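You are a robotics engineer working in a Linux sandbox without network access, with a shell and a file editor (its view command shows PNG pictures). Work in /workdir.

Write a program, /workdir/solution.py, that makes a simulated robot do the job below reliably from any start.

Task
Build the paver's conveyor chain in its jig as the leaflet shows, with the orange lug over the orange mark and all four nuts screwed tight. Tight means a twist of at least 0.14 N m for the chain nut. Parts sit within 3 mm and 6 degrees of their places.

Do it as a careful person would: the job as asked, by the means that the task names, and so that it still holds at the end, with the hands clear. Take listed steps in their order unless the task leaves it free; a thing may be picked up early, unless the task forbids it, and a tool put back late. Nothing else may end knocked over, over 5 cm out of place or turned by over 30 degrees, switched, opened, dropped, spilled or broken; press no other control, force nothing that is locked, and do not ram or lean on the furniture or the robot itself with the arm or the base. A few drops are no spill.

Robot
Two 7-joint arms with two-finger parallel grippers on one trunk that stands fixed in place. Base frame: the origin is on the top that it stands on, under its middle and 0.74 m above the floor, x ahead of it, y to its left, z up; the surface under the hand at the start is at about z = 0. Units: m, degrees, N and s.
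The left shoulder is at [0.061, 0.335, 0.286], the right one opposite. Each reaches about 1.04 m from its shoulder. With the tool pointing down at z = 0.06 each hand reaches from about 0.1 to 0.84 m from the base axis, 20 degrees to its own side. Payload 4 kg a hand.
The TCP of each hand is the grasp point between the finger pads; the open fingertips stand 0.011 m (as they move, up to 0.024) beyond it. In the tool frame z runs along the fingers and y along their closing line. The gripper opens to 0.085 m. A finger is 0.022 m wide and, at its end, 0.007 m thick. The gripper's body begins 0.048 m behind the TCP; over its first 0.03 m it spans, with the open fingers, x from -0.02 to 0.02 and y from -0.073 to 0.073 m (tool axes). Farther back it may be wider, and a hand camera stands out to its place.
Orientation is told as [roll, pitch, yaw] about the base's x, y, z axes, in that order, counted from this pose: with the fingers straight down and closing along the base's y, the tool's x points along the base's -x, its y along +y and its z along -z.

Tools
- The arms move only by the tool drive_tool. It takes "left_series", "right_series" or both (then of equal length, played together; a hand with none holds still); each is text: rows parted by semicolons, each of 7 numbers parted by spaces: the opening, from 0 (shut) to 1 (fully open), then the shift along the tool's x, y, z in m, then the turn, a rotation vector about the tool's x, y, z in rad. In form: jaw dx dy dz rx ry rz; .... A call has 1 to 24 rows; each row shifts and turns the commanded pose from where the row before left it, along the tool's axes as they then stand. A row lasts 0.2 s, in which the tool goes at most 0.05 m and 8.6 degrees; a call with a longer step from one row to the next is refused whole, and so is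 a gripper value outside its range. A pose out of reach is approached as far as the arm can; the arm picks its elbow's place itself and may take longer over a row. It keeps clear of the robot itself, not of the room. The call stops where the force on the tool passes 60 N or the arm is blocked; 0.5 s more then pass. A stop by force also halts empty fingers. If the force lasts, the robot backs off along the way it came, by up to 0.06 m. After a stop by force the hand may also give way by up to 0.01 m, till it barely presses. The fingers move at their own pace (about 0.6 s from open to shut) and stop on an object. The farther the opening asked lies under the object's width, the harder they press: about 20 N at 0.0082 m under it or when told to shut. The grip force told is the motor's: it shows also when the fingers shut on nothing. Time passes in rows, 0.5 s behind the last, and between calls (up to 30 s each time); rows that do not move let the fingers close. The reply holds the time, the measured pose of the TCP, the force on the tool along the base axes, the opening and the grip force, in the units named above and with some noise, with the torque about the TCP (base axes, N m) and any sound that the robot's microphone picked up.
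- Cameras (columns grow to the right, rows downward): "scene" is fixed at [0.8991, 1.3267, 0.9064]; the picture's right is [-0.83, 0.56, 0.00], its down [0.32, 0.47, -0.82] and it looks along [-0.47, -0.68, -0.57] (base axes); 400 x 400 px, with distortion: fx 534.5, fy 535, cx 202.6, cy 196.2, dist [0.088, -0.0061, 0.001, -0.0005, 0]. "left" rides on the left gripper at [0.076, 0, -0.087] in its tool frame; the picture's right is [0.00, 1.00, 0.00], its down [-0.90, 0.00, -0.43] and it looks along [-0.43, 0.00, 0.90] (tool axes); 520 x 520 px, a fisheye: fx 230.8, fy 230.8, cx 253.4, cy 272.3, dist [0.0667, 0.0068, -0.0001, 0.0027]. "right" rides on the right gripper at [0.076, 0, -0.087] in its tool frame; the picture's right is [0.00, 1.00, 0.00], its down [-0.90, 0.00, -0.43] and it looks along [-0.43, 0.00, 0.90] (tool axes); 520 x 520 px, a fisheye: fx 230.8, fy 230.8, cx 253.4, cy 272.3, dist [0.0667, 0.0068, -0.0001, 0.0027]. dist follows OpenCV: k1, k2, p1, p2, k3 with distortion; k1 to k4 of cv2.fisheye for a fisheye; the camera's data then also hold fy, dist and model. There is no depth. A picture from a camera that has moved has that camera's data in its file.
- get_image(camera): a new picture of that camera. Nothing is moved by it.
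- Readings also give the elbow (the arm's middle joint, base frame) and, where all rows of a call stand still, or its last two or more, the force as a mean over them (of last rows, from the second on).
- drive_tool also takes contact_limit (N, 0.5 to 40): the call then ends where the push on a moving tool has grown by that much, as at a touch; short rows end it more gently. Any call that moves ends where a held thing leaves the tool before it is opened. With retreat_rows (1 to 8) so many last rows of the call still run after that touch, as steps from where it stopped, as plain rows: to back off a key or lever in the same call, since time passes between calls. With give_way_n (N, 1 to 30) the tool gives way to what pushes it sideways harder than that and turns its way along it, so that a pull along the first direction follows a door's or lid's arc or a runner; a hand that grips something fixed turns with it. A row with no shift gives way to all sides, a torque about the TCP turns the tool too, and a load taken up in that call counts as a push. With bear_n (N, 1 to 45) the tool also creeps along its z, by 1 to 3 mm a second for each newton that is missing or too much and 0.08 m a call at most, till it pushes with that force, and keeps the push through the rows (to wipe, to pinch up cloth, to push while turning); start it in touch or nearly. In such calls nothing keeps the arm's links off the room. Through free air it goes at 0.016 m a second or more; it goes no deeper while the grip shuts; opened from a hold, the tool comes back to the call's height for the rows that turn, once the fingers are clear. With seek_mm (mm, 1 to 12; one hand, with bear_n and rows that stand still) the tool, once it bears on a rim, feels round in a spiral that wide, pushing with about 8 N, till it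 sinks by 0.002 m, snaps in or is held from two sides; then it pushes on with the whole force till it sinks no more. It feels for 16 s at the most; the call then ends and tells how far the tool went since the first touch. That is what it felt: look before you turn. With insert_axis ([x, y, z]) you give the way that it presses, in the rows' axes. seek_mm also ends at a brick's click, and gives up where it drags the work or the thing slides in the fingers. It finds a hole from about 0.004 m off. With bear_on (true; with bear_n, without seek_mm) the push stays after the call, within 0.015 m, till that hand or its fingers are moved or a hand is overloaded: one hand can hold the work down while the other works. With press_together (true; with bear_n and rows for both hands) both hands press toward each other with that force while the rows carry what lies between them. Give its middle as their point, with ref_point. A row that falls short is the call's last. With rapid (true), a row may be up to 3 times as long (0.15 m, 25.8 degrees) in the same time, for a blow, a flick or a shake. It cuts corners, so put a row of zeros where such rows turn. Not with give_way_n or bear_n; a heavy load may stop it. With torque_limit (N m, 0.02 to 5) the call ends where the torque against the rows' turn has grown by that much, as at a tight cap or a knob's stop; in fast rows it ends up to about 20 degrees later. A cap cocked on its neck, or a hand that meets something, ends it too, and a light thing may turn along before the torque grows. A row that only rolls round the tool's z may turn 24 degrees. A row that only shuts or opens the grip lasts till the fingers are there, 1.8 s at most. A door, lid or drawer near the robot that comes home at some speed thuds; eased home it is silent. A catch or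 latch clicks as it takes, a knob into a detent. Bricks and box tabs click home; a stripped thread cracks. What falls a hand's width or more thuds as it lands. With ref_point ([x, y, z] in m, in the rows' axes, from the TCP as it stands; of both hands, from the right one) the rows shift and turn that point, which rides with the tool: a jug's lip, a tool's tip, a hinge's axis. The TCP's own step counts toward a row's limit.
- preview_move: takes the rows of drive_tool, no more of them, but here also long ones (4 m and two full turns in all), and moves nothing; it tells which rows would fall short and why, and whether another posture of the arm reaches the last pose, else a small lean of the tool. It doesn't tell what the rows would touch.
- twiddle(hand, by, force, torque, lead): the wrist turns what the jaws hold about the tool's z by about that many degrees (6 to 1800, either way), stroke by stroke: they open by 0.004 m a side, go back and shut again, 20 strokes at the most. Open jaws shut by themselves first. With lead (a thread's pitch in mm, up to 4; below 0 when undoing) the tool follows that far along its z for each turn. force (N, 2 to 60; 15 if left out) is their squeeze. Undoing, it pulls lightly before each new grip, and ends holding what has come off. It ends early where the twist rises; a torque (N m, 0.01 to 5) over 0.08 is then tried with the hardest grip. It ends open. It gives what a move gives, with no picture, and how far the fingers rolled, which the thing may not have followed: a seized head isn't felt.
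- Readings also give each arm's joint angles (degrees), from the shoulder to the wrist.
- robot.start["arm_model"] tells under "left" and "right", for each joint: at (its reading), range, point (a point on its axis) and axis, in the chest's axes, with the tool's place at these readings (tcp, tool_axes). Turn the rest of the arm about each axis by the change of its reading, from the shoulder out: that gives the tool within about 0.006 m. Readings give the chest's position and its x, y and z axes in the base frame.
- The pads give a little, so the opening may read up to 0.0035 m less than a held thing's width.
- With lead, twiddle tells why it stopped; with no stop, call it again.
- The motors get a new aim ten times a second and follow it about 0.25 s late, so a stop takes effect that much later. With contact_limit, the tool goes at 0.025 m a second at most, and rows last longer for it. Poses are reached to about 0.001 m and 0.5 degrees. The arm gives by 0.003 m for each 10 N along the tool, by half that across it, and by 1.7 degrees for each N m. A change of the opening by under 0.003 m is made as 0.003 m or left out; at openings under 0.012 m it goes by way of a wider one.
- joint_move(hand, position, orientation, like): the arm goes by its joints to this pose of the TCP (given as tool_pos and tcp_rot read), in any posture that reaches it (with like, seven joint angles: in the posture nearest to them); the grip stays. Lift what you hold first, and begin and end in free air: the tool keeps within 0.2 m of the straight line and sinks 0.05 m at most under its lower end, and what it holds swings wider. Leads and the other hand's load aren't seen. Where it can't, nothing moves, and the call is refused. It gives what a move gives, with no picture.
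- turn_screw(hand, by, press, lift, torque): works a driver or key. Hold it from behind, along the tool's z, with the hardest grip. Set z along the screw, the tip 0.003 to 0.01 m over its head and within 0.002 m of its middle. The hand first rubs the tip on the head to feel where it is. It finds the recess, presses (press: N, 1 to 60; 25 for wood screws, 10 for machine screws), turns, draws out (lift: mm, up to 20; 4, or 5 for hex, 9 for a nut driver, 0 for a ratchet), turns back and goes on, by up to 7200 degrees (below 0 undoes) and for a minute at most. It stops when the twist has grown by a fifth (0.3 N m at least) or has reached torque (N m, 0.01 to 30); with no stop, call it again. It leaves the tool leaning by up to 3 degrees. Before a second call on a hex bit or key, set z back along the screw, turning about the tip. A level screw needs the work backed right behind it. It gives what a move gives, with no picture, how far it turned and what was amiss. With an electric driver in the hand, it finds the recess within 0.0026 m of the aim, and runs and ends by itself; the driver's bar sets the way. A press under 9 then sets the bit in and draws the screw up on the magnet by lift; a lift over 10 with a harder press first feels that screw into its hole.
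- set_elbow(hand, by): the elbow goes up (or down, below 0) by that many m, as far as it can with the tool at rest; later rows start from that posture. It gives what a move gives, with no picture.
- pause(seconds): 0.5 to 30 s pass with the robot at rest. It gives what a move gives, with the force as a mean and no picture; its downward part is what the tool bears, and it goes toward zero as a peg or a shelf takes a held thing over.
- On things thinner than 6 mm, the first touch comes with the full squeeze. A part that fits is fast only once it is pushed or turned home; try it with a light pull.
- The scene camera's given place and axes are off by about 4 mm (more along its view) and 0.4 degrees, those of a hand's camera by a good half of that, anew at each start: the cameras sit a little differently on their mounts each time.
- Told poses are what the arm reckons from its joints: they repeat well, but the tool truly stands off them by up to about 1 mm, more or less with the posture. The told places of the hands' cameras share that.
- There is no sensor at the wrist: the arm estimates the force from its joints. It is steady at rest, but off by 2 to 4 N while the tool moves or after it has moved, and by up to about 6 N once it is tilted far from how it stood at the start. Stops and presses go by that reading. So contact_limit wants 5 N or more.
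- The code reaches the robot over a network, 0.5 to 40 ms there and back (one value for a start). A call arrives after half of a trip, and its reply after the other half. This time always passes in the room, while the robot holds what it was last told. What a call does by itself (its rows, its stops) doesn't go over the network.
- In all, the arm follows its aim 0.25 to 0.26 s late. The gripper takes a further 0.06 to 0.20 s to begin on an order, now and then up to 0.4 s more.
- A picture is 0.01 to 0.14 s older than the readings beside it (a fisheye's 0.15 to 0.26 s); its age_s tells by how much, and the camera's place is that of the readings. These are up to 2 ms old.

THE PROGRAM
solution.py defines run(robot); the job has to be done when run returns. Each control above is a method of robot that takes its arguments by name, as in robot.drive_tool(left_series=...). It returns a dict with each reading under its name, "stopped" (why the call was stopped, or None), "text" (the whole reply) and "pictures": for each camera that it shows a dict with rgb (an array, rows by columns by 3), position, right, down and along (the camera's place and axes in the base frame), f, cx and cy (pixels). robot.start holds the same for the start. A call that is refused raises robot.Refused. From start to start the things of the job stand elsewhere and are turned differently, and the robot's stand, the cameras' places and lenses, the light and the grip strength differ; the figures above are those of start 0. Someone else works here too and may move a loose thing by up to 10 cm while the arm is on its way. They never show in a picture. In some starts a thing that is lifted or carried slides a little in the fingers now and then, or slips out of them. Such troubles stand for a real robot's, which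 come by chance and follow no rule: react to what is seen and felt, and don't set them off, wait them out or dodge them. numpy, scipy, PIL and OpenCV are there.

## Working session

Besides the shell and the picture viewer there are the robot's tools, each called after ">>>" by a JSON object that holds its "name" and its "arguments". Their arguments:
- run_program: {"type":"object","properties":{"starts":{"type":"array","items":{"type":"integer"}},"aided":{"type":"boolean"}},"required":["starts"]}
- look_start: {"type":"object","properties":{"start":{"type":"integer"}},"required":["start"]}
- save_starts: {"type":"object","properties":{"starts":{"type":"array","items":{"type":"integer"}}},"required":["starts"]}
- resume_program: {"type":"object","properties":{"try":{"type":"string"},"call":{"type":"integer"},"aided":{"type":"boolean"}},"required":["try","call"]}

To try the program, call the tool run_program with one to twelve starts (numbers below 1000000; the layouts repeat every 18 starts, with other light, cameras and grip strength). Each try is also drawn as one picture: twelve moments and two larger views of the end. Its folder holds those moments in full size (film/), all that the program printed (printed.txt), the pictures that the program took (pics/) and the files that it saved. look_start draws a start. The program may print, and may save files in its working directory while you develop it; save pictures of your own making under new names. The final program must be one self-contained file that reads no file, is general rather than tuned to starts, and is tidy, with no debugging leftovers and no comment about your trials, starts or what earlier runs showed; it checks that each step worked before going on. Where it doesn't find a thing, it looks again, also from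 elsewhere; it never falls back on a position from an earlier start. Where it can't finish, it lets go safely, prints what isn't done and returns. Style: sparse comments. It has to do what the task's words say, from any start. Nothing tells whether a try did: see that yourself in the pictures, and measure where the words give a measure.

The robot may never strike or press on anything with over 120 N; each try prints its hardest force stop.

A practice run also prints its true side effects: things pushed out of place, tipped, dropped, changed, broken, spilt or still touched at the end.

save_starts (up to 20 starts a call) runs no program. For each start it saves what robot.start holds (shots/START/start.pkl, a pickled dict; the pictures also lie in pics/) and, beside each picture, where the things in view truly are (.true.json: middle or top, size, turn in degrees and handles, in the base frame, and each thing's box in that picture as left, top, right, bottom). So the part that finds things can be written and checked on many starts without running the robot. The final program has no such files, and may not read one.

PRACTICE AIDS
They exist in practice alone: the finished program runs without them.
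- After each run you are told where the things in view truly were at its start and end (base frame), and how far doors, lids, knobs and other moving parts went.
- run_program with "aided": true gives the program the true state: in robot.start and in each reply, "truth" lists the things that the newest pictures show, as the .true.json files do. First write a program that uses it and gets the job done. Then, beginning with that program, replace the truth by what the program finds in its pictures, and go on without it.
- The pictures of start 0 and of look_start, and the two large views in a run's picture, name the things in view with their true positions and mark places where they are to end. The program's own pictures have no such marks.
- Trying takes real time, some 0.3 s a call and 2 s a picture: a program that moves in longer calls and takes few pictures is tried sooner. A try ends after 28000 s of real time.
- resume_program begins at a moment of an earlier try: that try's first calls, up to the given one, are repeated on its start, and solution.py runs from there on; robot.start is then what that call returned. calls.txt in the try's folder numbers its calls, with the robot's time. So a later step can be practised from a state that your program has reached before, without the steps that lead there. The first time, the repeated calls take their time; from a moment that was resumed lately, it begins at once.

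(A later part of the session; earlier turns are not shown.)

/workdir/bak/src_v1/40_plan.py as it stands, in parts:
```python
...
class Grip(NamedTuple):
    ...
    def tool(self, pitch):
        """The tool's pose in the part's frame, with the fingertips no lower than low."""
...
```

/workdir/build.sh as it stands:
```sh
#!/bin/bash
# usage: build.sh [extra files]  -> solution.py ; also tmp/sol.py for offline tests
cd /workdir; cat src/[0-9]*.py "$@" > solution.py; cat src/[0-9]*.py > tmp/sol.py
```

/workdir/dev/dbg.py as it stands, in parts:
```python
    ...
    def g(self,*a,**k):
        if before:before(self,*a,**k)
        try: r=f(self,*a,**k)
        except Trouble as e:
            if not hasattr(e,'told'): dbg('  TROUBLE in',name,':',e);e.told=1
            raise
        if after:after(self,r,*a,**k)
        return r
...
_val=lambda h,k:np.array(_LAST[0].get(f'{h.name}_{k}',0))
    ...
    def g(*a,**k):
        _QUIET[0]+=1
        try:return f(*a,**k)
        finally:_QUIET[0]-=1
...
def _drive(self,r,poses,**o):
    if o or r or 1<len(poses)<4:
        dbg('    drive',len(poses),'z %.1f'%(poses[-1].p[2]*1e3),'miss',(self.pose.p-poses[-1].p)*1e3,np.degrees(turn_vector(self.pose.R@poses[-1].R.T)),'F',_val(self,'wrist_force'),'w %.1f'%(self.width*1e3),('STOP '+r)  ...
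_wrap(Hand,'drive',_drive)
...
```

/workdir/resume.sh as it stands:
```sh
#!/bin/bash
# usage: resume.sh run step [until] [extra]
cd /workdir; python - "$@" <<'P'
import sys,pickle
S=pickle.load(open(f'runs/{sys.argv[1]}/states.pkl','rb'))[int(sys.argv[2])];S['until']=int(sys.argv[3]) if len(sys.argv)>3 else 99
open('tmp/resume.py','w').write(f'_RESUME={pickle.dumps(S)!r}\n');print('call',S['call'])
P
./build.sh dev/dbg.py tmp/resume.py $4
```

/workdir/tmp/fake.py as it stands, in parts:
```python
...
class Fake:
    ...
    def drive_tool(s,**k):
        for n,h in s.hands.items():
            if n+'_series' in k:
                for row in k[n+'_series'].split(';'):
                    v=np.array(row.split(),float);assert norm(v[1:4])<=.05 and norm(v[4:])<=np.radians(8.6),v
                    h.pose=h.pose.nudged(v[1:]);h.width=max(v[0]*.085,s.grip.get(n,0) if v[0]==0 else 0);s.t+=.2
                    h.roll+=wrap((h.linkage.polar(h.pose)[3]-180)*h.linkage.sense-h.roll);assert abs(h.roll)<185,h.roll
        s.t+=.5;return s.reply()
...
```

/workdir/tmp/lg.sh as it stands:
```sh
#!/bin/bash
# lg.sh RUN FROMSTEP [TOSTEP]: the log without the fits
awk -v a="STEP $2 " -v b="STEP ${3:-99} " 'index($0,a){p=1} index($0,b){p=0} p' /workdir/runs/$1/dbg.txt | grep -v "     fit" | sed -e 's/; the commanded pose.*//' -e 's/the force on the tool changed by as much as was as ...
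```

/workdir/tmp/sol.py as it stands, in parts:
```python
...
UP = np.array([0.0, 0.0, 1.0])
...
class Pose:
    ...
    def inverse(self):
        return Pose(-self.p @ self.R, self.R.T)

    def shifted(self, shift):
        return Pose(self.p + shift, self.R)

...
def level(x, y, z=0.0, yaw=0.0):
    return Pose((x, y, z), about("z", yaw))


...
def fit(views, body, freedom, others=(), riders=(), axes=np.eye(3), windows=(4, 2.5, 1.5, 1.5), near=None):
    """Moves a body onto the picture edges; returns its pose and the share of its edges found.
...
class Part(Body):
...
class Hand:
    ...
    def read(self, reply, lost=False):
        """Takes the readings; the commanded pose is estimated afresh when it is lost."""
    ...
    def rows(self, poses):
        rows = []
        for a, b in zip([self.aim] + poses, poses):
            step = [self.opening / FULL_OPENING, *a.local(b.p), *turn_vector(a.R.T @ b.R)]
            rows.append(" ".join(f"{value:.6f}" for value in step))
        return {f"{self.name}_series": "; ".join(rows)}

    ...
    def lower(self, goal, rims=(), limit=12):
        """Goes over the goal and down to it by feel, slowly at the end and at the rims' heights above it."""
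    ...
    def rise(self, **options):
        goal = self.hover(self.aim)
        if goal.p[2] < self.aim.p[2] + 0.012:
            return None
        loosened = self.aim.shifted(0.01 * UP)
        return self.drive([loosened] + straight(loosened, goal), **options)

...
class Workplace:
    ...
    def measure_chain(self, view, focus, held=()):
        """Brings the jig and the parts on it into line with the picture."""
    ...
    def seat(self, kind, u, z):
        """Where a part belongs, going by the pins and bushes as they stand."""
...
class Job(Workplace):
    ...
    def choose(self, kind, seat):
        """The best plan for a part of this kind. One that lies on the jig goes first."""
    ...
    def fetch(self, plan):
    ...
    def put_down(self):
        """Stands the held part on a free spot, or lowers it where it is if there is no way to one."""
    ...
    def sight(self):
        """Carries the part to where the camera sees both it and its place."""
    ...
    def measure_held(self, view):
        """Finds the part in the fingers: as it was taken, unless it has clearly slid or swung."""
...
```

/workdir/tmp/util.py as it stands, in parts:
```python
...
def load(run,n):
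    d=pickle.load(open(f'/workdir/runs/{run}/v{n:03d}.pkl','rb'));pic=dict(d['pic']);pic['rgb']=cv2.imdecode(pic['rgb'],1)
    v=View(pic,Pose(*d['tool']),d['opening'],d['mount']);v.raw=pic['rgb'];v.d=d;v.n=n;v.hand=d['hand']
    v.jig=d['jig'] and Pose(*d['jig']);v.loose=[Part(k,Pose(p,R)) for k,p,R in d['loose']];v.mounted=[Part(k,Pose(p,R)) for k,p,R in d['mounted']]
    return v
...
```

```bash
cd /workdir && for r in 42; do W=210 tmp/lg.sh 014_start$r 16 20 | grep -v "drive [23] z\|NO WAY\|preview" | head -90; done
```

```text
 726.7 STEP 16 nut 1.5 0.06 call 528
 726.7  plan left [617.26 478.24  -0.  ] tilt 0 cost 0.9 pitch 0 pinch 0 
 732.6   look 91 left [617.7 478.1 113.4] w 33.2 call 532
 737.2     drive 6 z 26.3 miss [ 0.25 -0.1   0.28] [ 0.06  0.13 -0.09] F [ 2.3  0.9 -0.1] w 33.2 
 738.3     jaws 0 w 18.9 25.8 F [2.3 0.8 0. ]
 742.5   look 92 left [372.2 251.4 116.2] w 18.9 call 539
 742.5    held [-0.25  0.79 -0.33] [ 0.12 -0.5   4.77]
 746.3     drive 8 z 92.9 miss [-0.27  1.12  3.67] [0.06 0.09 0.  ] F [0.6 2.  1.3] w 18.9 STOP stopped in row 8 (left hand): touch
 808.3     twiddle 1800 [0.4173, 0.2825, 0.0928] [0.0, -0.9, -51.1] 0.0292 None | ['fingers rolled: 950.0', 'strokes: 6']
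 878.2     twiddle 1800 [0.4175, 0.2834, 0.0887] [-0.6, -0.9, -51.4] 0.0292 None | ['fingers rolled: 900.0', 'strokes: 6']
 915.9     twiddle 1800 [0.4174, 0.2831, 0.0875] [-0.7, 0.7, 45.8] 0.0292 the twist at the wrist rose to the torque asked for | ['fingers rolled: 296.0', 'strokes: 4', 'stopped: the twist at the wrist rose to t
 917.0     jaws 0.037 w 37.2 0.0 F [ 0.  -0.7  1.4]
 918.6   look 93 left [417.1 282.7 113.5] w 37.2 call 548
 918.6 STEP 17 nut 0.5 0.06 call 548
 918.6  plan left [288.02 528.27  -0.  ] tilt 0 cost 0.9 pitch 0 pinch 0 
 925.1   look 94 left [288.6 528.2 112.8] w 33.2 call 552
 929.7     drive 6 z 26.3 miss [ 0.13  0.04 -0.22] [ 0.07 -0.07  0.19] F [0.5 0.8 0.8] w 33.2 
 930.6     jaws 0 w 18.9 25.5 F [0.6 0.7 1. ]
 934.9   look 95 left [320.5 220.1 115.8] w 18.9 call 559
 934.9    held [-0.94  0.74  0.23] [ 0.03 -0.23 -0.75]
 938.4     drive 8 z 92.1 miss [-0.   -0.04  6.78] [ 0.11  0.1  -0.  ] F [2.6 2.1 3.1] w 18.9 STOP stopped in row 6 (left hand): touch
 941.2   look 96 left [319.7 220.5 115.9] w 18.9 call 566
 941.2    held [-1.22  0.92  0.23] [ 0.05 -0.93  2.4 ]
 944.9     drive 8 z 92.2 miss [0.28 0.4  4.2 ] [-0.18 -0.03 -0.1 ] F [ 0.2 -0.8 -0.5] w 18.9 STOP stopped in row 6 (left hand): touch
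1007.3     twiddle 1800 [0.3721, 0.2387, 0.0917] [-0.1, -0.4, -64.8] 0.0292 None | ['fingers rolled: 950.0', 'strokes: 6']
1076.5     twiddle 1800 [0.3726, 0.2389, 0.0876] [-0.5, -0.4, -65.6] 0.0292 None | ['fingers rolled: 900.0', 'strokes: 6']
1114.1     twiddle 1800 [0.3728, 0.2386, 0.0868] [0.0, 0.6, 33.0] 0.0292 the twist at the wrist rose to the torque asked for | ['fingers rolled: 296.0', 'strokes: 4', 'stopped: the twist at the wrist rose to th
1115.0     jaws 0.037 w 37.2 0.1 F [0.1 0.6 1.1]
1116.6   look 97 left [372.5 238.  112.7] w 37.2 call 575
1116.6 STEP 18 nut -0.5 0.06 call 575
1116.6  plan left [365.62 336.54  -0.  ] tilt 0 cost 1.3 pitch 0 pinch 0 
1120.2   look 98 left [366.3 336.8 113.1] w 33.2 call 579
1124.8     drive 6 z 26.3 miss [-0.26  0.23 -0.42] [-0.16  0.16 -0.08] F [0.5 1.5 1.5] w 33.2 
1126.3     jaws 0 w 18.9 25.9 F [1.8 1.3 1.8]
1130.1   look 99 left [273.9 188.3 116.9] w 18.9 call 586
1130.1    held [ 0.99  1.44 -0.35] [-0.04 -0.42  0.42]
1133.6     drive 8 z 92.5 miss [-0.21  0.57  5.86] [ 0.08 -0.14 -0.1 ] F [-0.6  0.   0.4] w 18.9 STOP stopped in row 6 (left hand): touch
1155.8     twiddle 1800 [0.3311, 0.1913, 0.0981] [-0.5, 0.2, 98.7] 0.0 the grip shut on nothing | ['fingers rolled: 230.0', 'strokes: 2', 'stopped: the grip shut on nothing']
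1156.9     jaws 0.033 w 32.8 0.0 F [ 0.4  0.3 -0.4]
1158.5   look 100 left [330.3 190.7 114. ] w 32.8 call 593
1158.5   TROUBLE in confirm : the nut is not seen in its place
1158.5  HUNT nut [331.1 191.3  98.1]
1164.0   look 101 left [331.2 191.4 149.7] w 85.2 call 598
1168.4   look 102 left [331.5 191.4 149.7] w 85.2 call 602
1172.5   look 103 left [331.4 191.4 149.8] w 85.2 call 606
1172.5    stray nut [331.1 191.3  98.1] [101, 102, 103] (array([354.38,  98.08,  -0.93]), 'tilt 10', 'score 1.18')
1172.5  plan left [354.38  98.08  -0.93] tilt 10 cost 3.9 pitch 10 pinch 0 STAGING
1185.7   look 104 left [354.9 101.1 112.9] w 32.8 call 611
1190.3     drive 6 z 27.0 miss [ 0.11  0.18 -0.66] [-0.16 -0.07  0.34] F [-0.7  0.3  0.6] w 32.8 
1191.2     jaws 0 w 19.2 26.1 F [-0.7  0.3  0.6]
1201.2     drive 6 z 26.7 miss [0.65 0.11 1.06] [-0.1  -0.01 -0.13] F [2.  0.5 4.3] w 19.2 
1202.0     jaws 0.033 w 33.2 0.0 F [1.3 0.  2.1]
1203.2  PUT DOWN nut [378.06  86.58   0.  ]
1203.2  plan left [378.06  86.58   0.  ] tilt 0 cost 0.9 pitch 0 pinch 0 
1206.1   look 105 left [378.1  86.4 112.5] w 33.2 call 623
1210.7     drive 6 z 26.3 miss [ 0.37  0.1  -0.92] [-0.    0.    0.19] F [-0.3 -0.2  0.3] w 33.2 
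1211.6     jaws 0 w 18.9 25.8 F [-0.4 -0.3  0.4]
1214.8   look 106 left [274.7 186.8 114.7] w 18.9 call 630
1214.8    held [-1.8   1.17  0.82] [-0.07  0.07  0.19]
1218.2     drive 8 z 91.7 miss [-0.75  0.2   6.59] [ 0.25 -0.1  -0.1 ] F [-0.1 -0.5  0.6] w 18.9 STOP stopped in row 5 (left hand): touch
1221.1   look 107 left [274.1 188.4 115.6] w 18.9 call 637
1221.1    held [-1.96  1.83  0.77] [-0.14 -0.09 -1.1 ]
1225.0     drive 8 z 91.5 miss [-1.32  0.87  3.91] [-0.06  0.02 -0.1 ] F [-1.5 -0.4  1.6] w 18.9 STOP stopped in row 7 (left hand): touch
1286.4     twiddle 1800 [0.3276, 0.192, 0.0916] [-0.5, 0.4, -80.9] 0.0292 None | ['fingers rolled: 950.0', 'strokes: 6']
1356.4     twiddle 1800 [0.3273, 0.1927, 0.0881] [0.6, 0.7, -81.1] 0.0292 None | ['fingers rolled: 900.0', 'strokes: 6']
1394.2     twiddle 1800 [0.3274, 0.1926, 0.0862] [0.6, -0.8, 16.6] 0.0292 the twist at the wrist rose to the torque asked for | ['fingers rolled: 296.0', 'strokes: 4', 'stopped: the twist at the wrist rose to t
1395.1     jaws 0.037 w 37.2 0.0 F [ 1.2  2.  -0.2]
1396.8   look 108 left [327.2 192.5 113.4] w 37.2 call 646
1396.8 STEP 19 nut -1.5 0.06 call 646
1396.8  plan left [150.12 342.48   0.  ] tilt 0 cost 4.9 pitch 40 pinch 0 STAGING
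1404.1   look 109 left [157.9 340.2 113.5] w 33.2 call 650
1408.7     drive 6 z 27.7 miss [0.18 0.11 0.2 ] [ 0.18  0.05 -0.03] F [2.5 1.7 1.8] w 33.2 
1409.8     jaws 0 w 19.2 25.8 F [2.7 2.3 1.7]
1418.1     drive 6 z 27.4 miss [0.67 0.31 0.2 ] [0.07 0.04 0.04] F [3.1 0.7 2. ] w 19.2 
1419.2     jaws 0.033 w 33.2 0.1 F [3.1 0.3 1. ]
1420.3  PUT DOWN nut [323.39 426.76   0.  ]
1420.3  plan left [323.39 426.76   0.  ] tilt 0 cost 0.9 pitch 0 pinch 0 
1422.6   look 110 left [323.7 426.7 113. ] w 33.2 call 662
1427.2     drive 6 z 26.3 miss [-0.26 -0.11 -0.42] [-0.   -0.   -0.04] F [-0.4  1.7  2.5] w 33.2 
1428.3     jaws 0 w 18.9 25.4 F [-0.3  1.7  2.5]
1432.7   look 111 left [230.6 156.5 115.8] w 18.9 call 669
1432.7    held [-1.68  0.57  0.38] [-0.    0.34  0.31]
1436.0     drive 8 z 91.7 miss [0.12 0.04 8.06] [-0.02 -0.03  0.1 ] F [-0.8  1.1  1.6] w 18.9 STOP stopped in row 5 (left hand): touch
1438.8   look 112 left [230.6 157.9 116. ] w 18.9 call 676
1438.8    held [-1.62  0.87  0.38] [-0.03  0.31 -0.4 ]
1442.1     drive 8 z 91.7 miss [-0.26 -0.11  7.94] [0.09 0.18 0.  ] F [0.1 2.1 1.3] w 18.9 STOP stopped in row 5 (left hand): touch
1445.0   look 113 left [230.5 157.8 115.6] w 18.9 call 683
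1445.0    held [-1.66  0.84  0.37] [-0.05  0.22 -1.28]
1448.2     drive 8 z 91.8 miss [-0.13 -0.43  7.85] [ 0.09 -0.12  0.  ] F [ 1.8  2.7 -0.1] w 18.9 STOP stopped in row 5 (left hand): touch
1449.4   TROUBLE in mount : the nut does not go on
```

```bash
cd /workdir && for r in 37 39 41 44; do echo "== $r"; W=170 tmp/lg.sh 014_start$r 16 20 | grep  "STEP\|TROUBLE\|twiddle\|held\|STOP\|HUNT\|stray" | head -34; done
```

```text
== 37
 630.1 STEP 16 nut 1.5 0.06 call 454
 645.0    held [0.76 0.98 0.07] [-0.11  0.51 -0.42]
 648.9     drive 8 z 92.4 miss [0.14 0.02 3.87] [-0.09 -0.21  0.  ] F [-0.1  1.3  1.1] w 18.6 STOP stopped in row 8 (left hand): touch
 711.0     twiddle 1800 [0.4177, 0.283, 0.091] [0.3, 0.5, -50.4] 0.0293 None | ['fingers rolled: 950.0', 'strokes: 6']
 780.4     twiddle 1800 [0.4173, 0.2825, 0.0873] [0.9, 0.5, -51.0] 0.0293 None | ['fingers rolled: 900.0', 'strokes: 6']
 818.1     twiddle 1800 [0.4179, 0.283, 0.0859] [0.3, -1.2, 45.7] 0.0293 the twist at the wrist rose to the torque asked for | ['fingers rolled: 296.0', 'strokes: 4', 'st
 820.7 STEP 17 nut 0.5 0.06 call 474
 837.3    held [-1.09  0.49  0.13] [ 0.18 -1.05  0.67]
 841.0     drive 8 z 92.4 miss [0.13 0.16 3.96] [ 0.17  0.21 -0.1 ] F [0.2 0.9 0.8] w 18.6 STOP stopped in row 7 (left hand): touch
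 902.7     twiddle 1800 [0.3719, 0.2386, 0.0908] [0.3, -0.8, -66.0] 0.0293 None | ['fingers rolled: 950.0', 'strokes: 6']
 971.6     twiddle 1800 [0.3722, 0.239, 0.0857] [-0.4, -1.2, -66.2] 0.0293 None | ['fingers rolled: 900.0', 'strokes: 6']
1008.7     twiddle 1800 [0.3723, 0.2392, 0.0841] [-0.9, 0.4, 32.7] 0.0293 the twist at the wrist rose to the torque asked for | ['fingers rolled: 296.0', 'strokes: 4', 's
1011.2 STEP 18 nut -0.5 0.06 call 494
1028.4    held [ 1.95  0.44 -3.11] [-1.83 -4.55 -0.44]
1032.0     drive 8 z 95.4 miss [ 0.08 -0.5   4.89] [-0.03 -0.17  0.25] F [ 0.7 -0.1  0.5] w 18.6 STOP stopped in row 7 (left hand): touch
1054.2     twiddle 1800 [0.3295, 0.1929, 0.0986] [-2.5, 4.6, 100.3] 0.0 the grip shut on nothing | ['fingers rolled: 230.0', 'strokes: 2', 'stopped: the grip shut on noth
1057.0   TROUBLE in confirm : the nut is not seen in its place
1057.0  HUNT nut [329.5 192.9  98.6]
1070.7    stray nut [329.5 192.9  98.6] [92, 93, 94] (array([485.93, 148.24,   7.63]), 'tilt 85', 'score 1.08')
1087.8    held [ 0.11  0.76 -0.77] [-0.1   0.12 -0.62]
1091.6     drive 8 z 92.9 miss [-0.08 -0.04  4.4 ] [0.   0.21 0.  ] F [-0.3  0.1  1.9] w 19.4 STOP stopped in row 7 (left hand): touch
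1153.1     twiddle 1800 [0.3276, 0.1929, 0.0928] [0.7, 0.0, -80.3] 0.0293 None | ['fingers rolled: 950.0', 'strokes: 6']
1223.4     twiddle 1800 [0.3274, 0.1934, 0.0878] [0.2, -0.5, -80.7] 0.0293 None | ['fingers rolled: 900.0', 'strokes: 6']
1261.7     twiddle 1800 [0.3281, 0.1933, 0.0861] [-0.5, -0.9, 15.9] 0.0293 the twist at the wrist rose to the torque asked for | ['fingers rolled: 321.0', 'strokes: 4', '
1264.2 STEP 19 nut -1.5 0.06 call 545
1264.2   TROUBLE in choose : no nut can be taken as it lies
1264.2   TROUBLE in step : the nut would not go on
== 39
 546.6 STEP 16 nut 1.5 0.06 call 396
 561.6    held [ 0.35 -0.89  0.16] [-0.05 -0.59  3.02]
 566.2     drive 8 z 92.3 miss [-0.16  0.45  3.85] [-0.17 -0.11 -0.1 ] F [-0.6 -1.6  1.9] w 18.9 STOP stopped in row 8 (left hand): touch
 628.7     twiddle 1800 [0.4179, 0.2834, 0.0916] [-0.5, -0.7, -50.0] 0.0292 None | ['fingers rolled: 950.0', 'strokes: 6']
 698.2     twiddle 1800 [0.4179, 0.2834, 0.0873] [-0.5, 0.0, -50.3] 0.0292 None | ['fingers rolled: 900.0', 'strokes: 6']
 736.0     twiddle 1800 [0.4178, 0.2836, 0.0863] [0.2, 1.1, 44.9] 0.0292 the twist at the wrist rose to the torque asked for | ['fingers rolled: 296.0', 'strokes: 4', 'st
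 738.6 STEP 17 nut 0.5 0.06 call 416
 755.1    held [ 0.15 -0.02  0.37] [-0.11 -0.18  1.69]
 758.8     drive 8 z 92.0 miss [-0.1   0.65  4.19] [ 0.03  0.07 -0.1 ] F [-0.3 -0.9  0.4] w 18.9 STOP stopped in row 7 (left hand): touch
 820.5     twiddle 1800 [0.3727, 0.2384, 0.0916] [-0.5, -0.4, -64.9] 0.0292 None | ['fingers rolled: 950.0', 'strokes: 6']
 890.5     twiddle 1800 [0.3726, 0.2383, 0.0874] [-0.7, 0.5, -65.2] 0.0292 None | ['fingers rolled: 900.0', 'strokes: 6']
 928.3     twiddle 1800 [0.3726, 0.238, 0.0857] [0.6, 0.6, 31.6] 0.0292 the twist at the wrist rose to the torque asked for | ['fingers rolled: 296.0', 'strokes: 4', 'sto
 930.9 STEP 18 nut -0.5 0.06 call 436
 947.4    held [0.75 0.67 0.05] [ 0.08 -0.41 -0.56]
 951.1     drive 8 z 92.2 miss [-0.2   0.69  4.13] [-0.01  0.14 -0.  ] F [-1.8 -1.9  1.5] w 18.9 STOP stopped in row 7 (left hand): touch
1013.0     twiddle 1800 [0.3276, 0.1935, 0.0918] [-0.3, -0.5, -80.3] 0.0292 None | ['fingers rolled: 950.0', 'strokes: 6']
1082.5     twiddle 1800 [0.3284, 0.1933, 0.0874] [-0.8, 0.3, -81.0] 0.0292 None | ['fingers rolled: 900.0', 'strokes: 6']
1120.0     twiddle 1800 [0.328, 0.1931, 0.0858] [0.5, 0.8, 17.2] 0.0292 the twist at the wrist rose to the torque asked for | ['fingers rolled: 296.0', 'strokes: 4', 'sto
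1122.5 STEP 19 nut -1.5 0.06 call 456
1137.2    held [-1.02  0.67  0.29] [ 0.03 -0.04  1.69]
1140.7     drive 8 z 92.3 miss [0.12 0.67 4.68] [0.   0.19 0.  ] F [-1.1 -0.8 -0.1] w 18.9 STOP stopped in row 6 (left hand): touch
1202.8     twiddle 1800 [0.2829, 0.1494, 0.0951] [-0.5, 0.0, -95.1] 0.0292 None | ['fingers rolled: 950.0', 'strokes: 6']
1272.8     twiddle 1800 [0.2821, 0.1494, 0.0907] [0.1, 0.5, -95.1] 0.0292 None | ['fingers rolled: 900.0', 'strokes: 6']
1332.0     twiddle 1800 [0.2827, 0.1491, 0.0881] [0.6, -0.7, 72.3] 0.0292 the twist at the wrist rose to the torque asked for | ['fingers rolled: 541.0', 'strokes: 6', 's
1334.6   TROUBLE in confirm : the nut is not seen in its place
1334.6  HUNT nut [282.7 149.1  88.1]
1348.0    stray nut [282.7 149.1  88.1] [84, 85, 86] (array([ 97.26, 185.44,   8.53]), 'tilt 56', 'score 0.90')
1348.0   TROUBLE in choose : no nut can be taken as it lies
1348.0   TROUBLE in step : the nut would not go on
== 41
 585.7 STEP 16 nut 1.5 0.06 call 425
 602.4    held [ 1.32 -0.67  0.15] [-0.11  0.3   0.28]
 606.1     drive 8 z 92.5 miss [-0.39 -0.44  3.6 ] [ 0.01 -0.1   0.  ] F [-1.3 -2.6  0.5] w 18.7 STOP stopped in row 7 (left hand): touch
 667.5     twiddle 1800 [0.4171, 0.2835, 0.0914] [0.6, 0.3, -51.0] 0.0293 None | ['fingers rolled: 950.0', 'strokes: 6']
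 737.9     twiddle 1800 [0.4167, 0.2826, 0.0869] [0.7, -0.8, -51.2] 0.0293 None | ['fingers rolled: 900.0', 'strokes: 6']
 775.6     twiddle 1800 [0.417, 0.2827, 0.0853] [-0.8, -0.9, 46.8] 0.0293 the twist at the wrist rose to the torque asked for | ['fingers rolled: 296.0', 'strokes: 4', 's
 778.1 STEP 17 nut 0.5 0.06 call 445
 793.6    held [ 0.81 -1.38  0.38] [-0.05 -0.26  0.43]
 797.3     drive 8 z 91.9 miss [0.18 0.23 3.67] [0.16 0.02 0.  ] F [-2.4 -0.4  1.9] w 18.7 STOP stopped in row 7 (left hand): touch
 859.6     twiddle 1800 [0.3731, 0.2378, 0.0909] [-1.0, -0.4, -65.2] 0.0293 None | ['fingers rolled: 950.0', 'strokes: 6']
 929.8     twiddle 1800 [0.3731, 0.2381, 0.087] [-1.3, 0.4, -65.3] 0.0293 None | ['fingers rolled: 900.0', 'strokes: 6']
 967.5     twiddle 1800 [0.3737, 0.2388, 0.0866] [0.4, 1.1, 31.8] 0.0293 the twist at the wrist rose to the torque asked for | ['fingers rolled: 296.0', 'strokes: 4', 'st
 970.1 STEP 18 nut -0.5 0.06 call 465
 986.4    held [ 4.79 -0.15 -4.85] [-0.16 -0.66 -3.16]
 990.2     drive 8 z 97.2 miss [0.03 0.31 2.73] [ 0.18 -0.04 -0.1 ] F [-1.5 -0.9  1.7] w 18.7 STOP stopped in row 8 (left hand): touch
1013.0     twiddle 1800 [0.331, 0.1923, 0.0979] [-0.5, 0.1, 100.0] 0.0 the grip shut on nothing | ['fingers rolled: 230.0', 'strokes: 2', 'stopped: the grip shut on nothi
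1015.7   TROUBLE in confirm : the nut is not seen in its place
1015.7  HUNT nut [331.  192.3  97.9]
1028.7    stray nut [331.  192.3  97.9] [86, 87, 88] (array([364.73, 150.49,   3.14]), 'tilt 36', 'score 0.95')
1045.7    held [ 2.84 -0.39 -3.85] [ 0.01 -5.62 -1.25]
1045.7   TROUBLE in mount : the nut can't be fitted as it is held
1068.0    held [-2.85 -0.24 -0.36] [0.19 0.2  2.24]
1071.6     drive 8 z 92.1 miss [-0.57 -0.12  4.75] [-0.04 -0.09 -0.  ] F [-0.1 -2.7  1.4] w 18.7 STOP stopped in row 6 (left hand): touch
1133.9     twiddle 1800 [0.3273, 0.1935, 0.0928] [0.7, 0.0, -80.2] 0.0293 None | ['fingers rolled: 950.0', 'strokes: 6']
1203.7     twiddle 1800 [0.3273, 0.1931, 0.0887] [0.1, -0.6, -80.0] 0.0293 None | ['fingers rolled: 900.0', 'strokes: 6']
1241.4     twiddle 1800 [0.3268, 0.1937, 0.0873] [-0.8, -0.6, 17.8] 0.0293 the twist at the wrist rose to the torque asked for | ['fingers rolled: 296.0', 'strokes: 4', '
1243.9 STEP 19 nut -1.5 0.06 call 532
1285.4    held [-0.19 -0.07 -0.01] [-0.23 -0.41  0.48]
1288.9     drive 8 z 92.4 miss [-0.32  0.13  3.72] [ 0.17  0.13 -0.  ] F [-2.3  0.3  1.8] w 18.7 STOP stopped in row 6 (left hand): touch
1350.9     twiddle 1800 [0.2835, 0.1479, 0.0914] [-1.0, -0.1, -95.0] 0.0293 None | ['fingers rolled: 950.0', 'strokes: 6']
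1420.7     twiddle 1800 [0.2831, 0.1487, 0.088] [-0.4, 0.4, -95.2] 0.0293 None | ['fingers rolled: 900.0', 'strokes: 6']
1458.3     twiddle 1800 [0.2832, 0.1478, 0.0867] [0.7, 0.8, 1.7] 0.0293 the twist at the wrist rose to the torque asked for | ['fingers rolled: 321.0', 'strokes: 4', 'sto
1460.8   TROUBLE in confirm : the nut is not seen in its place
1460.8  HUNT nut [283.2 147.8  86.7]
== 44
 568.7 STEP 16 nut 1.5 0.06 call 409
 584.6    held [-0.18  0.09 -0.13] [-0.09  0.68 -0.39]
 588.2     drive 8 z 92.9 miss [-0.32  0.35  3.98] [ 0.08  0.02 -0.  ] F [-1.1  3.  -1.9] w 18.9 STOP stopped in row 7 (left hand): touch
 650.4     twiddle 1800 [0.4173, 0.2819, 0.0915] [0.2, 0.9, -50.0] 0.0291 None | ['fingers rolled: 950.0', 'strokes: 6']
 720.5     twiddle 1800 [0.4171, 0.2818, 0.0876] [0.9, 0.7, -50.3] 0.0291 None | ['fingers rolled: 900.0', 'strokes: 6']
 758.2     twiddle 1800 [0.4171, 0.282, 0.0864] [0.5, -0.9, 47.1] 0.0291 the twist at the wrist rose to the torque asked for | ['fingers rolled: 296.0', 'strokes: 4', 'st
 760.7 STEP 17 nut 0.5 0.06 call 429
 776.0    held [0.04 0.26 0.51] [ 0.27 -0.05  0.86]
 779.9     drive 8 z 92.1 miss [-0.34  0.58  3.62] [ 0.02 -0.06  0.  ] F [-0.6  0.6 -1.4] w 18.9 STOP stopped in row 8 (left hand): touch
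 841.9     twiddle 1800 [0.3716, 0.2382, 0.0919] [0.0, -0.6, -66.4] 0.0291 None | ['fingers rolled: 950.0', 'strokes: 6']
 911.8     twiddle 1800 [0.3722, 0.2388, 0.0879] [-0.9, -0.7, -66.6] 0.0291 None | ['fingers rolled: 900.0', 'strokes: 6']
 949.5     twiddle 1800 [0.3726, 0.2391, 0.0863] [-0.3, 0.6, 32.4] 0.0291 the twist at the wrist rose to the torque asked for | ['fingers rolled: 296.0', 'strokes: 4', 's
 952.0 STEP 18 nut -0.5 0.06 call 449
 968.4    held [ 3.73  0.85 -4.23] [ 1.48 -7.26  0.81]
 968.4   TROUBLE in mount : the nut can't be fitted as it is held
 994.3    held [-2.68  0.65  0.25] [0.17 0.19 0.67]
 998.0     drive 8 z 92.4 miss [-0.4   0.68  3.77] [-0.11 -0.04 -0.  ] F [-1.5  0.8 -2.3] w 18.9 STOP stopped in row 7 (left hand): touch
1060.2     twiddle 1800 [0.3278, 0.193, 0.0924] [0.8, 0.4, -80.2] 0.0291 None | ['fingers rolled: 950.0', 'strokes: 6']
1129.3     twiddle 1800 [0.3277, 0.1932, 0.0886] [0.9, -0.5, -80.6] 0.0291 None | ['fingers rolled: 900.0', 'strokes: 6']
1166.7     twiddle 1800 [0.3286, 0.1934, 0.0873] [-0.4, -1.2, 16.7] 0.0291 the twist at the wrist rose to the torque asked for | ['fingers rolled: 296.0', 'strokes: 4', '
1169.2 STEP 19 nut -1.5 0.06 call 485
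1188.6    held [ 2.85  0.99 -3.59] [-0.25 -6.15  0.16]
1188.6   TROUBLE in mount : the nut can't be fitted as it is held
1213.0    held [-1.07  0.92 -3.05] [ 0.29 -6.75  0.86]
1213.0   TROUBLE in mount : the nut can't be fitted as it is held
1235.9    held [-0.86  0.91 -2.07] [ 0.18 -6.7   0.37]
1235.9   TROUBLE in mount : the nut can't be fitted as it is held
1261.8    held [ 2.84  1.03 -4.01] [-0.   -6.31  0.4 ]
1261.8   TROUBLE in mount : the nut can't be fitted as it is held
1284.9    held [-0.72  0.88 -3.38] [ 0.22 -7.26  0.58]
1284.9   TROUBLE in mount : the nut can't be fitted as it is held
1310.0    held [-0.83  0.91 -3.3 ] [-0.07 -6.76  0.74]
1310.0   TROUBLE in mount : the nut can't be fitted as it is held
1334.3    held [-0.74  1.16 -3.66] [ 1.1  -6.4   0.64]
```

```bash
cd /workdir && cat tmp/peg1.py; python - <<'P'
import json,glob
f=sorted(glob.glob('/workdir/shots/0/pics/*.true.json'))[0]
d=json.load(open(f));print(f,type(d));print(json.dumps(d)[:1500])
P
```

```text
from util import *
import sol,glob,sys
from cal1 import sights
c0=sol.contours
def c2(solid,eye,spacing):
    P=c0(solid,eye,spacing)
    if solid.chamfer<.0007:return P
    flat,out=rims(solid,spacing);L=lambda f,z:np.column_stack([f,np.full(len(f),z)]);c=solid.chamfer
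    return [(L(flat-c*out,solid.z1),P[0][1],L(flat-c*out,solid.z1+3e-4)),(L(flat,solid.z1-c),P[0][1],L(flat+3e-4*out,solid.z1-c-3e-4))]+P[1:]
PEG={'pin link':Solid((0,0),.006,.045,.064,chamfer=.001),'bushed link':Solid((0,0),.01,.026,.038,[(0,0,.0067)],.0008)}
def data(run):
    F=pickle.load(open(f'/workdir/runs/{run}/fits.pkl','rb'))
    for n in sights(run):
        v=load(run,n);k=len(v.mounted)
        if k<2:continue
        fs=[(kk,Pose(*a),Pose(*b),s) for m,kk,a,b,s in F if m==n];j=[i for i,f in enumerate(fs) if f[0]=='jig']
        if not j:continue
        jig=fs[j[0]][2];sh=jig@v.jig.inverse();M=[Part(p.kind,sh@p.pose) for p in v.mounted]
        for kk,a,b,s in fs[j[0]+1:]:
            for m in M:
                if m.kind==kk and norm(m.pose.p-a.p)<.003 and s>.3:m.pose=b
        kind,u,z=RECIPE[k];car='bushed link' if kind in('roller','inner bar') else 'pin link'
        for uu in ([u] if kind in('roller','nut') else [u-.5,u+.5]):
            for m in M:
                for h in HOLES:
                    p=m.pose@level(*h)
                    if m.kind==car and abs(jig.local(p.p)[0]-uu*PITCH)<.01:
                        yield v,kind,uu,car,p,jig,[Part(fs[0][0],fs[0][2]),*[o for o in M if o is not m]]
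if __name__=='__main__':
  R=[]
  for run in sorted(glob.glob('/workdir/runs/014_*'))[int(sys.argv[1])::2]:
    run=run.split('/')[-1]
    for v,kind,u,car,p,jig,O in data(run):
        row=[]
        for c in (c0,c2):
            sol.contours=c;ve=sol.visible_edges
            sol.visible_edges=lambda view,b,o=(),spacing=0,near=None:ve(view,b,o,.001)
            res=[fit([v],Body([PEG[car]],p.shifted(d)),(.002,.002,0,0,0,0),O,windows=(2,1.5,1.5)) for d in [(0,0,0)]+[(.0017*np.cos(a),.0017*np.sin(a),0) for a in np.arange(6)*np.pi/3]]
            sol.visible_edges=ve
            b=max(res,key=lambda r:r[1]);row+=[*(v.tool.heading.T@(res[0][0].p-p.p))[:2]*1e3,res[0][1],*(v.tool.heading.T@(b[0].p-p.p))[:2]*1e3,b[1]]
        R.append((run,v.n,kind,u,car,jig.local(p.p)[:2]*1e3-(u*64,0),np.array(row)))
  pickle.dump(R,open(f'peg{sys.argv[1]}.pkl','wb'))
/workdir/shots/0/pics/000_left.true.json <class 'dict'>
{"time_s": 0.0, "things": [{"name": "pin link", "centre": [0.56, 0.402, 0.032], "size": [0.1, 0.036, 0.064], "yaw": 119.0, "tilt": 0, "foot_top_z": [0.0, 0.064], "box": [192, 272, 236, 313]}, {"name": "pin link", "centre": [0.615, 0.535, 0.032], "size": [0.1, 0.036, 0.064], "yaw": -86.0, "tilt": 0, "foot_top_z": [0.0, 0.064], "box": [253, 301, 300, 330]}, {"name": "bushed link", "centre": [0.369, 0.089, 0.019], "size": [0.1, 0.036, 0.038], "yaw": 22.0, "tilt": 0, "foot_top_z": [0.0, 0.038], "box": [41, 179, 85, 230]}, {"name": "inner side bar", "centre": [0.251, 0.291, 0.016], "size": [0.1, 0.036, 0.006], "yaw": -42.0, "tilt": 0, "foot_top_z": [0.013, 0.019], "box": [118, 102, 163, 157]}, {"name": "bushed link", "centre": [0.27, 0.552, 0.019], "size": [0.1, 0.036, 0.038], "yaw": 42.0, "tilt": 0, "foot_top_z": [0.0, 0.038], "box": [269, 109, 317, 160]}, {"name": "inner side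 bar", "centre": [0.184, 0.241, 0.016], "size": [0.1, 0.036, 0.006], "yaw": -45.0, "tilt": 0, "foot_top_z": [0.013, 0.019], "box": [90, 70, 137, 126]}, {"name": "bushed link", "centre": [0.332, 0.413, 0.019], "size": [0.1, 0.036, 0.038], "yaw": 152.0, "tilt": 0, "foot_top_z": [0.0, 0.038], "box": [194, 144, 231, 198]}, {"name": "inner side bar", "centre": [0.138, 0.195, 0.016], "size": [0.1, 0.036, 0.006], "yaw": -45.0, "tilt": 0, "foot_top_z": [0.013, 0.019], "box": [68, 50, 115, 107]}, {"name": "chain roller", "centre": [0.001, 0.213, 0.013], "size": [0.032, 0.032, 0.025], "yaw": 45.0, "tilt": 0, "foot_top
```

```bash
cd /workdir && W=200 tmp/lg.sh 014_start36 0 20 | grep  "STEP\|TROUBLE\|STOP\|HUNT\|stray\|PUT\|STAG\|SOUND" | head -90
```

```text
  83.3 STEP 0 pin link 1 0.01 call 79
 117.1 STEP 1 pin link -1 0.01 call 96
 140.1 STEP 2 bushed link 0 0.016 call 113
 167.3 STEP 3 bushed link 2 0.016 call 130
 190.9 STEP 4 bushed link -2 0.016 call 147
 212.1 STEP 5 roller 2.5 0.022 call 164
 237.0 STEP 6 roller 1.5 0.022 call 181
 250.6     drive 15 z 118.4 miss [-127.29 -253.45   -0.  ] [ -0.33   0.23 -91.97] F [ 1.  -1.3  0.7] w 0.0 STOP stopped in row 4 (left hand): the held thing left the tool
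 250.6   TROUBLE in travel : the left arm was stopped on its way: stopped in row 4 (left hand): the held thing left the tool
 251.9  HUNT roller [278.9 -21.9 118.4]
 264.1    stray roller [278.9 -21.9 118.4] [38, 39, 40] (array([237.99, -54.14,  -0.  ]), 'tilt 0', 'score 1.14')
 290.4 STEP 7 roller 0.5 0.022 call 220
 315.4 STEP 8 roller -0.5 0.022 call 237
 340.9 STEP 9 roller -1.5 0.022 call 254
 362.7 STEP 10 roller -2.5 0.022 call 271
 393.7 STEP 11 inner bar 2 0.047 call 291
 420.6 STEP 12 inner bar 0 0.047 call 311
 442.0 STEP 13 inner bar -2 0.047 call 328
 470.3 STEP 14 outer bar -1 0.054 call 348
 481.0     drive 3 z 115.5 miss [ 0.46 -0.11  1.62] [-0.   -0.12 -0.07] F [ 0.7 -1.4  0.7] w 12.4 STOP stopped in row 3 (right hand): the held thing left the tool
 481.0   TROUBLE in fetch : lifting the outer bar was stopped (stopped in row 3 (right hand): the held thing left the tool
 482.1  HUNT outer bar [ 90.8 147.9 117.1]
 496.5    stray outer bar [ 90.8 147.9 117.1] [66, 67, 68] (array([ 90.58, 147.69,  13.  ]), 'tilt 0', 'score 1.09')
 514.0     drive 3 z 115.3 miss [0.63 0.56 1.34] [ 0.02 -0.13  0.02] F [ 0.4 -1.  -0.5] w 4.4 STOP stopped in row 3 (right hand): the held thing left the tool
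 514.0   TROUBLE in fetch : lifting the outer bar was stopped (stopped in row 3 (right hand): the held thing left the tool
 515.1  HUNT outer bar [ 90.7 148.  116.6]
 530.0    stray outer bar [ 90.7 148.  116.6] [70, 71, 72] (array([ 94.95, 147.47,  13.  ]), 'tilt 0', 'score 1.10')
 548.5     drive 3 z 115.3 miss [ 0.4  -0.53  1.69] [-0.12  0.03 -0.17] F [ 0.4 -1.2  0.2] w 10.4 STOP stopped in row 3 (right hand): the held thing left the tool
 548.5   TROUBLE in fetch : lifting the outer bar was stopped (stopped in row 3 (right hand): the held thing left the tool
 549.8  HUNT outer bar [ 95.5 146.7 117. ]
 560.2    stray outer bar [ 95.5 146.7 117. ] [74, 75, 76] (array([ 96.55, 150.73,  13.  ]), 'tilt 0', 'score 1.10')
 588.6 STEP 15 lug bar 1 0.054 call 430
 588.6  plan right [ 42.87 101.35  13.  ] tilt 0 cost 5.1 pitch 0 pinch 2 STAGING
 608.9  PUT DOWN lug bar [164.19 -94.03   0.  ]
 631.3     drive 13 z 114.3 miss [ 0.97  0.98 -0.21] [-0.28 -0.14  0.11] F [ 0.5 -0.9  0.9] w 0.0 STOP stopped in row 13 (left hand): the held thing left the tool
 631.3   TROUBLE in travel : the left arm was stopped on its way: stopped in row 13 (left hand): the held thing left the tool
 632.6  HUNT lug bar [399.8 324.  114.1]
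 642.8    stray lug bar [399.8 324.  114.1] [82, 83, 84] (array([385.92, 341.13,   7.06]), 'tilt 10', 'score 1.12')
 642.8    stray nut [399.8 324.  114.1] [82, 83, 84] (array([336.56, 340.65,  -0.09]), 'tilt 14', 'score 1.15')
 661.5     drive 3 z 118.0 miss [ -0.23   0.34 -40.71] [ 0.1  -0.03  0.16] F [ 1.8 -0.2  2.1] w 0.0 STOP stopped in row 3 (left hand): the held thing left the tool
 661.5   TROUBLE in fetch : lifting the lug bar was stopped (stopped in row 3 (left hand): the held thing left the tool
 663.7  HUNT lug bar [375.7 351.6  77.3]
 675.2    stray lug bar [375.7 351.6  77.3] [86, 87, 88] (array([380.77, 345.68,  -0.  ]), 'tilt 0', 'score 1.13')
 675.2   TROUBLE in choose : no lug bar can be taken as it lies
 675.2   TROUBLE in step : the lug bar would not go on
```

```bash
cd /workdir && W=200 tmp/lg.sh 014_start36 14 20 | grep -v "NO WAY\|preview\|look\|stray" | head -70; grep -c "left the tool" runs/01[2-4]*/dbg.txt | tr '\n' ' '
```

```text
 470.3 STEP 14 outer bar -1 0.054 call 348
 470.3  plan right [ 89.87 148.84  13.  ] tilt 0 cost 0.9 pitch 0 pinch 0 
 478.3     drive 5 z 37.5 miss [ 0.07 -0.12 -0.1 ] [-0.   -0.28 -0.07] F [ 0.4 -1.3  0.5] w 50.4 
 479.9     jaws 0 w 36.0 35.4 F [-0.3 -3.3  5.1]
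 481.0     drive 3 z 115.5 miss [ 0.46 -0.11  1.62] [-0.   -0.12 -0.07] F [ 0.7 -1.4  0.7] w 12.4 STOP stopped in row 3 (right hand): the held thing left the tool
 481.0   TROUBLE in fetch : lifting the outer bar was stopped (stopped in row 3 (right hand): the held thing left the tool
 482.1     jaws 0.05 w 50.4 0.1 F [ 1.4 -1.2  0.4]
 482.1  HUNT outer bar [ 90.8 147.9 117.1]
 496.5  plan right [ 90.58 147.69  13.  ] tilt 0 cost 0.9 pitch 0 pinch 0 
 511.1     drive 5 z 37.5 miss [ 0.47 -0.38  0.6 ] [-0.14 -0.14  0.14] F [ 1.3 -0.8  1.2] w 50.4 
 512.5     jaws 0 w 36.0 36.3 F [ 1.  -0.4  1.1]
 514.0     drive 3 z 115.3 miss [0.63 0.56 1.34] [ 0.02 -0.13  0.02] F [ 0.4 -1.  -0.5] w 4.4 STOP stopped in row 3 (right hand): the held thing left the tool
 514.0   TROUBLE in fetch : lifting the outer bar was stopped (stopped in row 3 (right hand): the held thing left the tool
 515.1     jaws 0.05 w 50.4 0.1 F [ 0.3 -1.1 -0.5]
 515.1  HUNT outer bar [ 90.7 148.  116.6]
 530.0  plan right [ 94.95 147.47  13.  ] tilt 0 cost 1.0 pitch 0 pinch 0 
 545.7     drive 5 z 37.5 miss [-0.11  0.41  1.  ] [ 0.18 -0.14  0.25] F [-0.6 -1.2  1. ] w 50.4 
 547.3     jaws 0 w 36.0 36.0 F [-0.7 -0.9  1.2]
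 548.5     drive 3 z 115.3 miss [ 0.4  -0.53  1.69] [-0.12  0.03 -0.17] F [ 0.4 -1.2  0.2] w 10.4 STOP stopped in row 3 (right hand): the held thing left the tool
 548.5   TROUBLE in fetch : lifting the outer bar was stopped (stopped in row 3 (right hand): the held thing left the tool
 549.8     jaws 0.05 w 50.4 0.1 F [ 0.6 -1.5  0.3]
 549.8  HUNT outer bar [ 95.5 146.7 117. ]
 560.2  plan right [ 96.55 150.73  13.  ] tilt 0 cost 1.0 pitch 0 pinch 0 
 574.4     drive 5 z 37.5 miss [-0.12 -0.47  0.  ] [-0.1   0.02 -0.08] F [-0.6 -1.7  0.6] w 50.4 
 576.0     jaws 0 w 36.0 35.6 F [-0.6 -2.1  0.6]
 577.3     drive 3 z 115.0 miss [ 0.29 -0.63  0.4 ] [-0.09  0.02 -0.07] F [ 1.  -1.6 -1.1] w 36.0 
 581.6    held [ 0.43 -0.52 -0.72] [-0.    0.38 -0.06]
 583.0     drive 2 z 115.1 miss [-0.33  0.3  -0.1 ] [-0.15 -0.13 -0.15] F [ 0.2 -1.4 -1.4] w 36.0 
 585.9     drive 9 z 79.3 miss [-0.13 -0.1  -0.21] [-0.08 -0.05 -0.15] F [ 0.3 -0.8  0. ] w 36.0 
 586.8     jaws 0.05 w 50.4 0.1 F [ 0.2 -0.8  0.9]
 587.9     drive 2 z 110.9 miss [ 0.18 -0.09  1.07] [-0.01 -0.12 -0.13] F [ 0.1 -1.2  0.6] w 50.4 
 588.6 STEP 15 lug bar 1 0.054 call 430
 588.6  plan right [ 42.87 101.35  13.  ] tilt 0 cost 5.1 pitch 0 pinch 2 STAGING
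 597.1     drive 5 z 37.5 miss [-0.23  0.28 -0.1 ] [-0.07  0.07  0.21] F [ 0.5 -1.   1.4] w 50.4 
 598.2     jaws 0 w 36.0 35.7 F [ 0.  -1.5  1.3]
 599.5     drive 3 z 115.3 miss [-0.21  0.46  1.  ] [ 0.01  0.14 -0.21] F [ 0.6 -0.4 -2.1] w 36.0 
 606.7     drive 6 z 24.8 miss [0.45 0.6  0.6 ] [ 0.1  -0.   -0.01] F [-0.3 -1.1 -0.3] w 36.0 
 607.6     jaws 0.05 w 50.4 0.0 F [ 0.  -1.1  1. ]
 608.9     drive 3 z 110.9 miss [-0.39  0.25  0.32] [ 0.09 -0.   -0.01] F [ 0.8 -1.4 -0.4] w 50.4 
 608.9  PUT DOWN lug bar [164.19 -94.03   0.  ]
 608.9  plan left [164.19 -94.03   0.  ] tilt 0 cost 0.9 pitch 0 pinch 0 
 624.3     drive 6 z 20.7 miss [ 1.78  0.67 -1.1 ] [-0.1  -0.3   0.23] F [ 1.7 -0.9  1.6] w 72.4 
 626.7     jaws 0 w 57.6 35.2 F [ 1.7 -0.5  1.4]
 628.0     drive 3 z 114.3 miss [ 1.13  0.82 -0.98] [ 0.11 -0.07  0.11] F [ 1.6 -1.3 -2.4] w 57.6 
 631.3     drive 13 z 114.3 miss [ 0.97  0.98 -0.21] [-0.28 -0.14  0.11] F [ 0.5 -0.9  0.9] w 0.0 STOP stopped in row 13 (left hand): the held thing left the tool
 631.3   TROUBLE in travel : the left arm was stopped on its way: stopped in row 13 (left hand): the held thing left the tool
 632.6     jaws 0.072 w 72.1 0.0 F [ 1.1 -1.3  0.8]
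 632.6  HUNT lug bar [399.8 324.  114.1]
 633.8     drive 3 z 150.0 miss [-0.1 -0.5  0.3] [ 0.12 -0.26 -0.  ] F [ 1.2  0.6 -0.3] w 85.3 
 642.8  plan left [385.92 341.13   7.06] tilt 10 cost 1.2 pitch 10 pinch 0 
 659.0     drive 6 z 27.1 miss [0.08 0.04 0.66] [-0.2  -0.03 -0.01] F [ 1.5 -0.3  2.6] w 72.1 
 660.4     jaws 0 w 57.6 35.6 F [ 1.  -0.8  4.1]
 661.5     drive 3 z 118.0 miss [ -0.23   0.34 -40.71] [ 0.1  -0.03  0.16] F [ 1.8 -0.2  2.1] w 0.0 STOP stopped in row 3 (left hand): the held thing left the tool
 661.5   TROUBLE in fetch : lifting the lug bar was stopped (stopped in row 3 (left hand): the held thing left the tool
 662.8     jaws 0.072 w 72.8 0.0 F [ 1.7 -0.2  2. ]
 663.7     drive 2 z 113.2 miss [0.4  0.4  0.13] [ 0.07  0.07 -0.02] F [ 1.   0.3 -0.5] w 72.8 
 663.7  HUNT lug bar [375.7 351.6  77.3]
 675.2   TROUBLE in choose : no lug bar can be taken as it lies
 675.2   TROUBLE in step : the lug bar would not go on
 691.3 END real 861
runs/012_start18/dbg.txt:2 runs/012_start20/dbg.txt:0 runs/012_start21/dbg.txt:4 runs/012_start24/dbg.txt:0 runs/012_start25/dbg.txt:3 runs/012_start26/dbg.txt:7 runs/012_start27/dbg.txt:0 runs/012_start28/dbg.txt:0 runs/012_start29/dbg.txt:0 runs/012_start32/dbg.txt:0 runs/013_start25/dbg.txt:0 runs/014_start36/dbg.txt:12 runs/014_start37/dbg.txt:5 runs/014_start38/dbg.txt:0 runs/014_start39/dbg.txt:2 runs/014_start40/dbg.txt:0 runs/014_start41/dbg.txt:0 runs/014_start42/dbg.txt:0 runs/014_start43/dbg.txt:0 runs/014_start44/dbg.txt:3 
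```

```bash
cd /workdir && cat > dev/t_seek.py <<'E'
def _TEST(j):
    def seek(hand,mm,n):
        r=j.robot.drive_tool(**hand.rows([hand.aim]*2),bear_n=n,seek_mm=mm);hand.read(r,lost=True)
        return r['stopped'],[l for l in r['text'].split('\n') if not l.startswith(('left_','right_','chest','time_s'))]
    for kind,u,z,offs in(('nut',1.5,.06,[(0,0),(1.7,0),(2.5,0),(0,3),(-3,2),(5,-3)]),('bushed link',0,.016,[(2.5,0),(0,2.5),(-3,2)])):
        j.fetch(j.choose(kind,j.seat(kind,u,z)));plan,hand,part=j.plan,j.plan.hand,j.plan.part
        for off in offs:
            view=j.sight()
            if kind=='nut':
                part.pose,s=fit([view],Part(kind,view.tool@j.held),(.003,.001,0,0,0,.1),axes=view.tool.heading,windows=(8,4,2,1.5,1.5));j.held=view.tool.inverse()@part.pose
            else:j.measure_held(view)
            j.measure_chain(view,plan.target.p,[part]);seat=j.seat(kind,u,z)
            yaw = part.pose.yaw if kind=='nut' else seat.yaw + 180 * round((part.pose.yaw - seat.yaw) / 180)
            goal=level(*seat.p,yaw)@j.held.inverse();g=goal.shifted(np.array([*off,0])*1e-3)
            if kind=='nut':hand.lower(g.shifted(.006*UP),[.008,.004],limit=6)
            else:hand.lower(g.shifted(.05*UP),[.008],limit=8)
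            a=(hand.pose.p-goal.p)*1e3;t=_LAST[0]['time_s'];r=seek(hand,4,8)
            print(kind,off,'touch',a,'after',(hand.pose.p-goal.p)*1e3,'F',_val(hand,'wrist_force'),'w',hand.width,'t %.1f'%(_LAST[0]['time_s']-t),r)
            hand.rise(contact_limit=25)
        j.put_down()
E
./resume.sh 014_start38 2 99 dev/t_seek.py
```

```text
call 117
```

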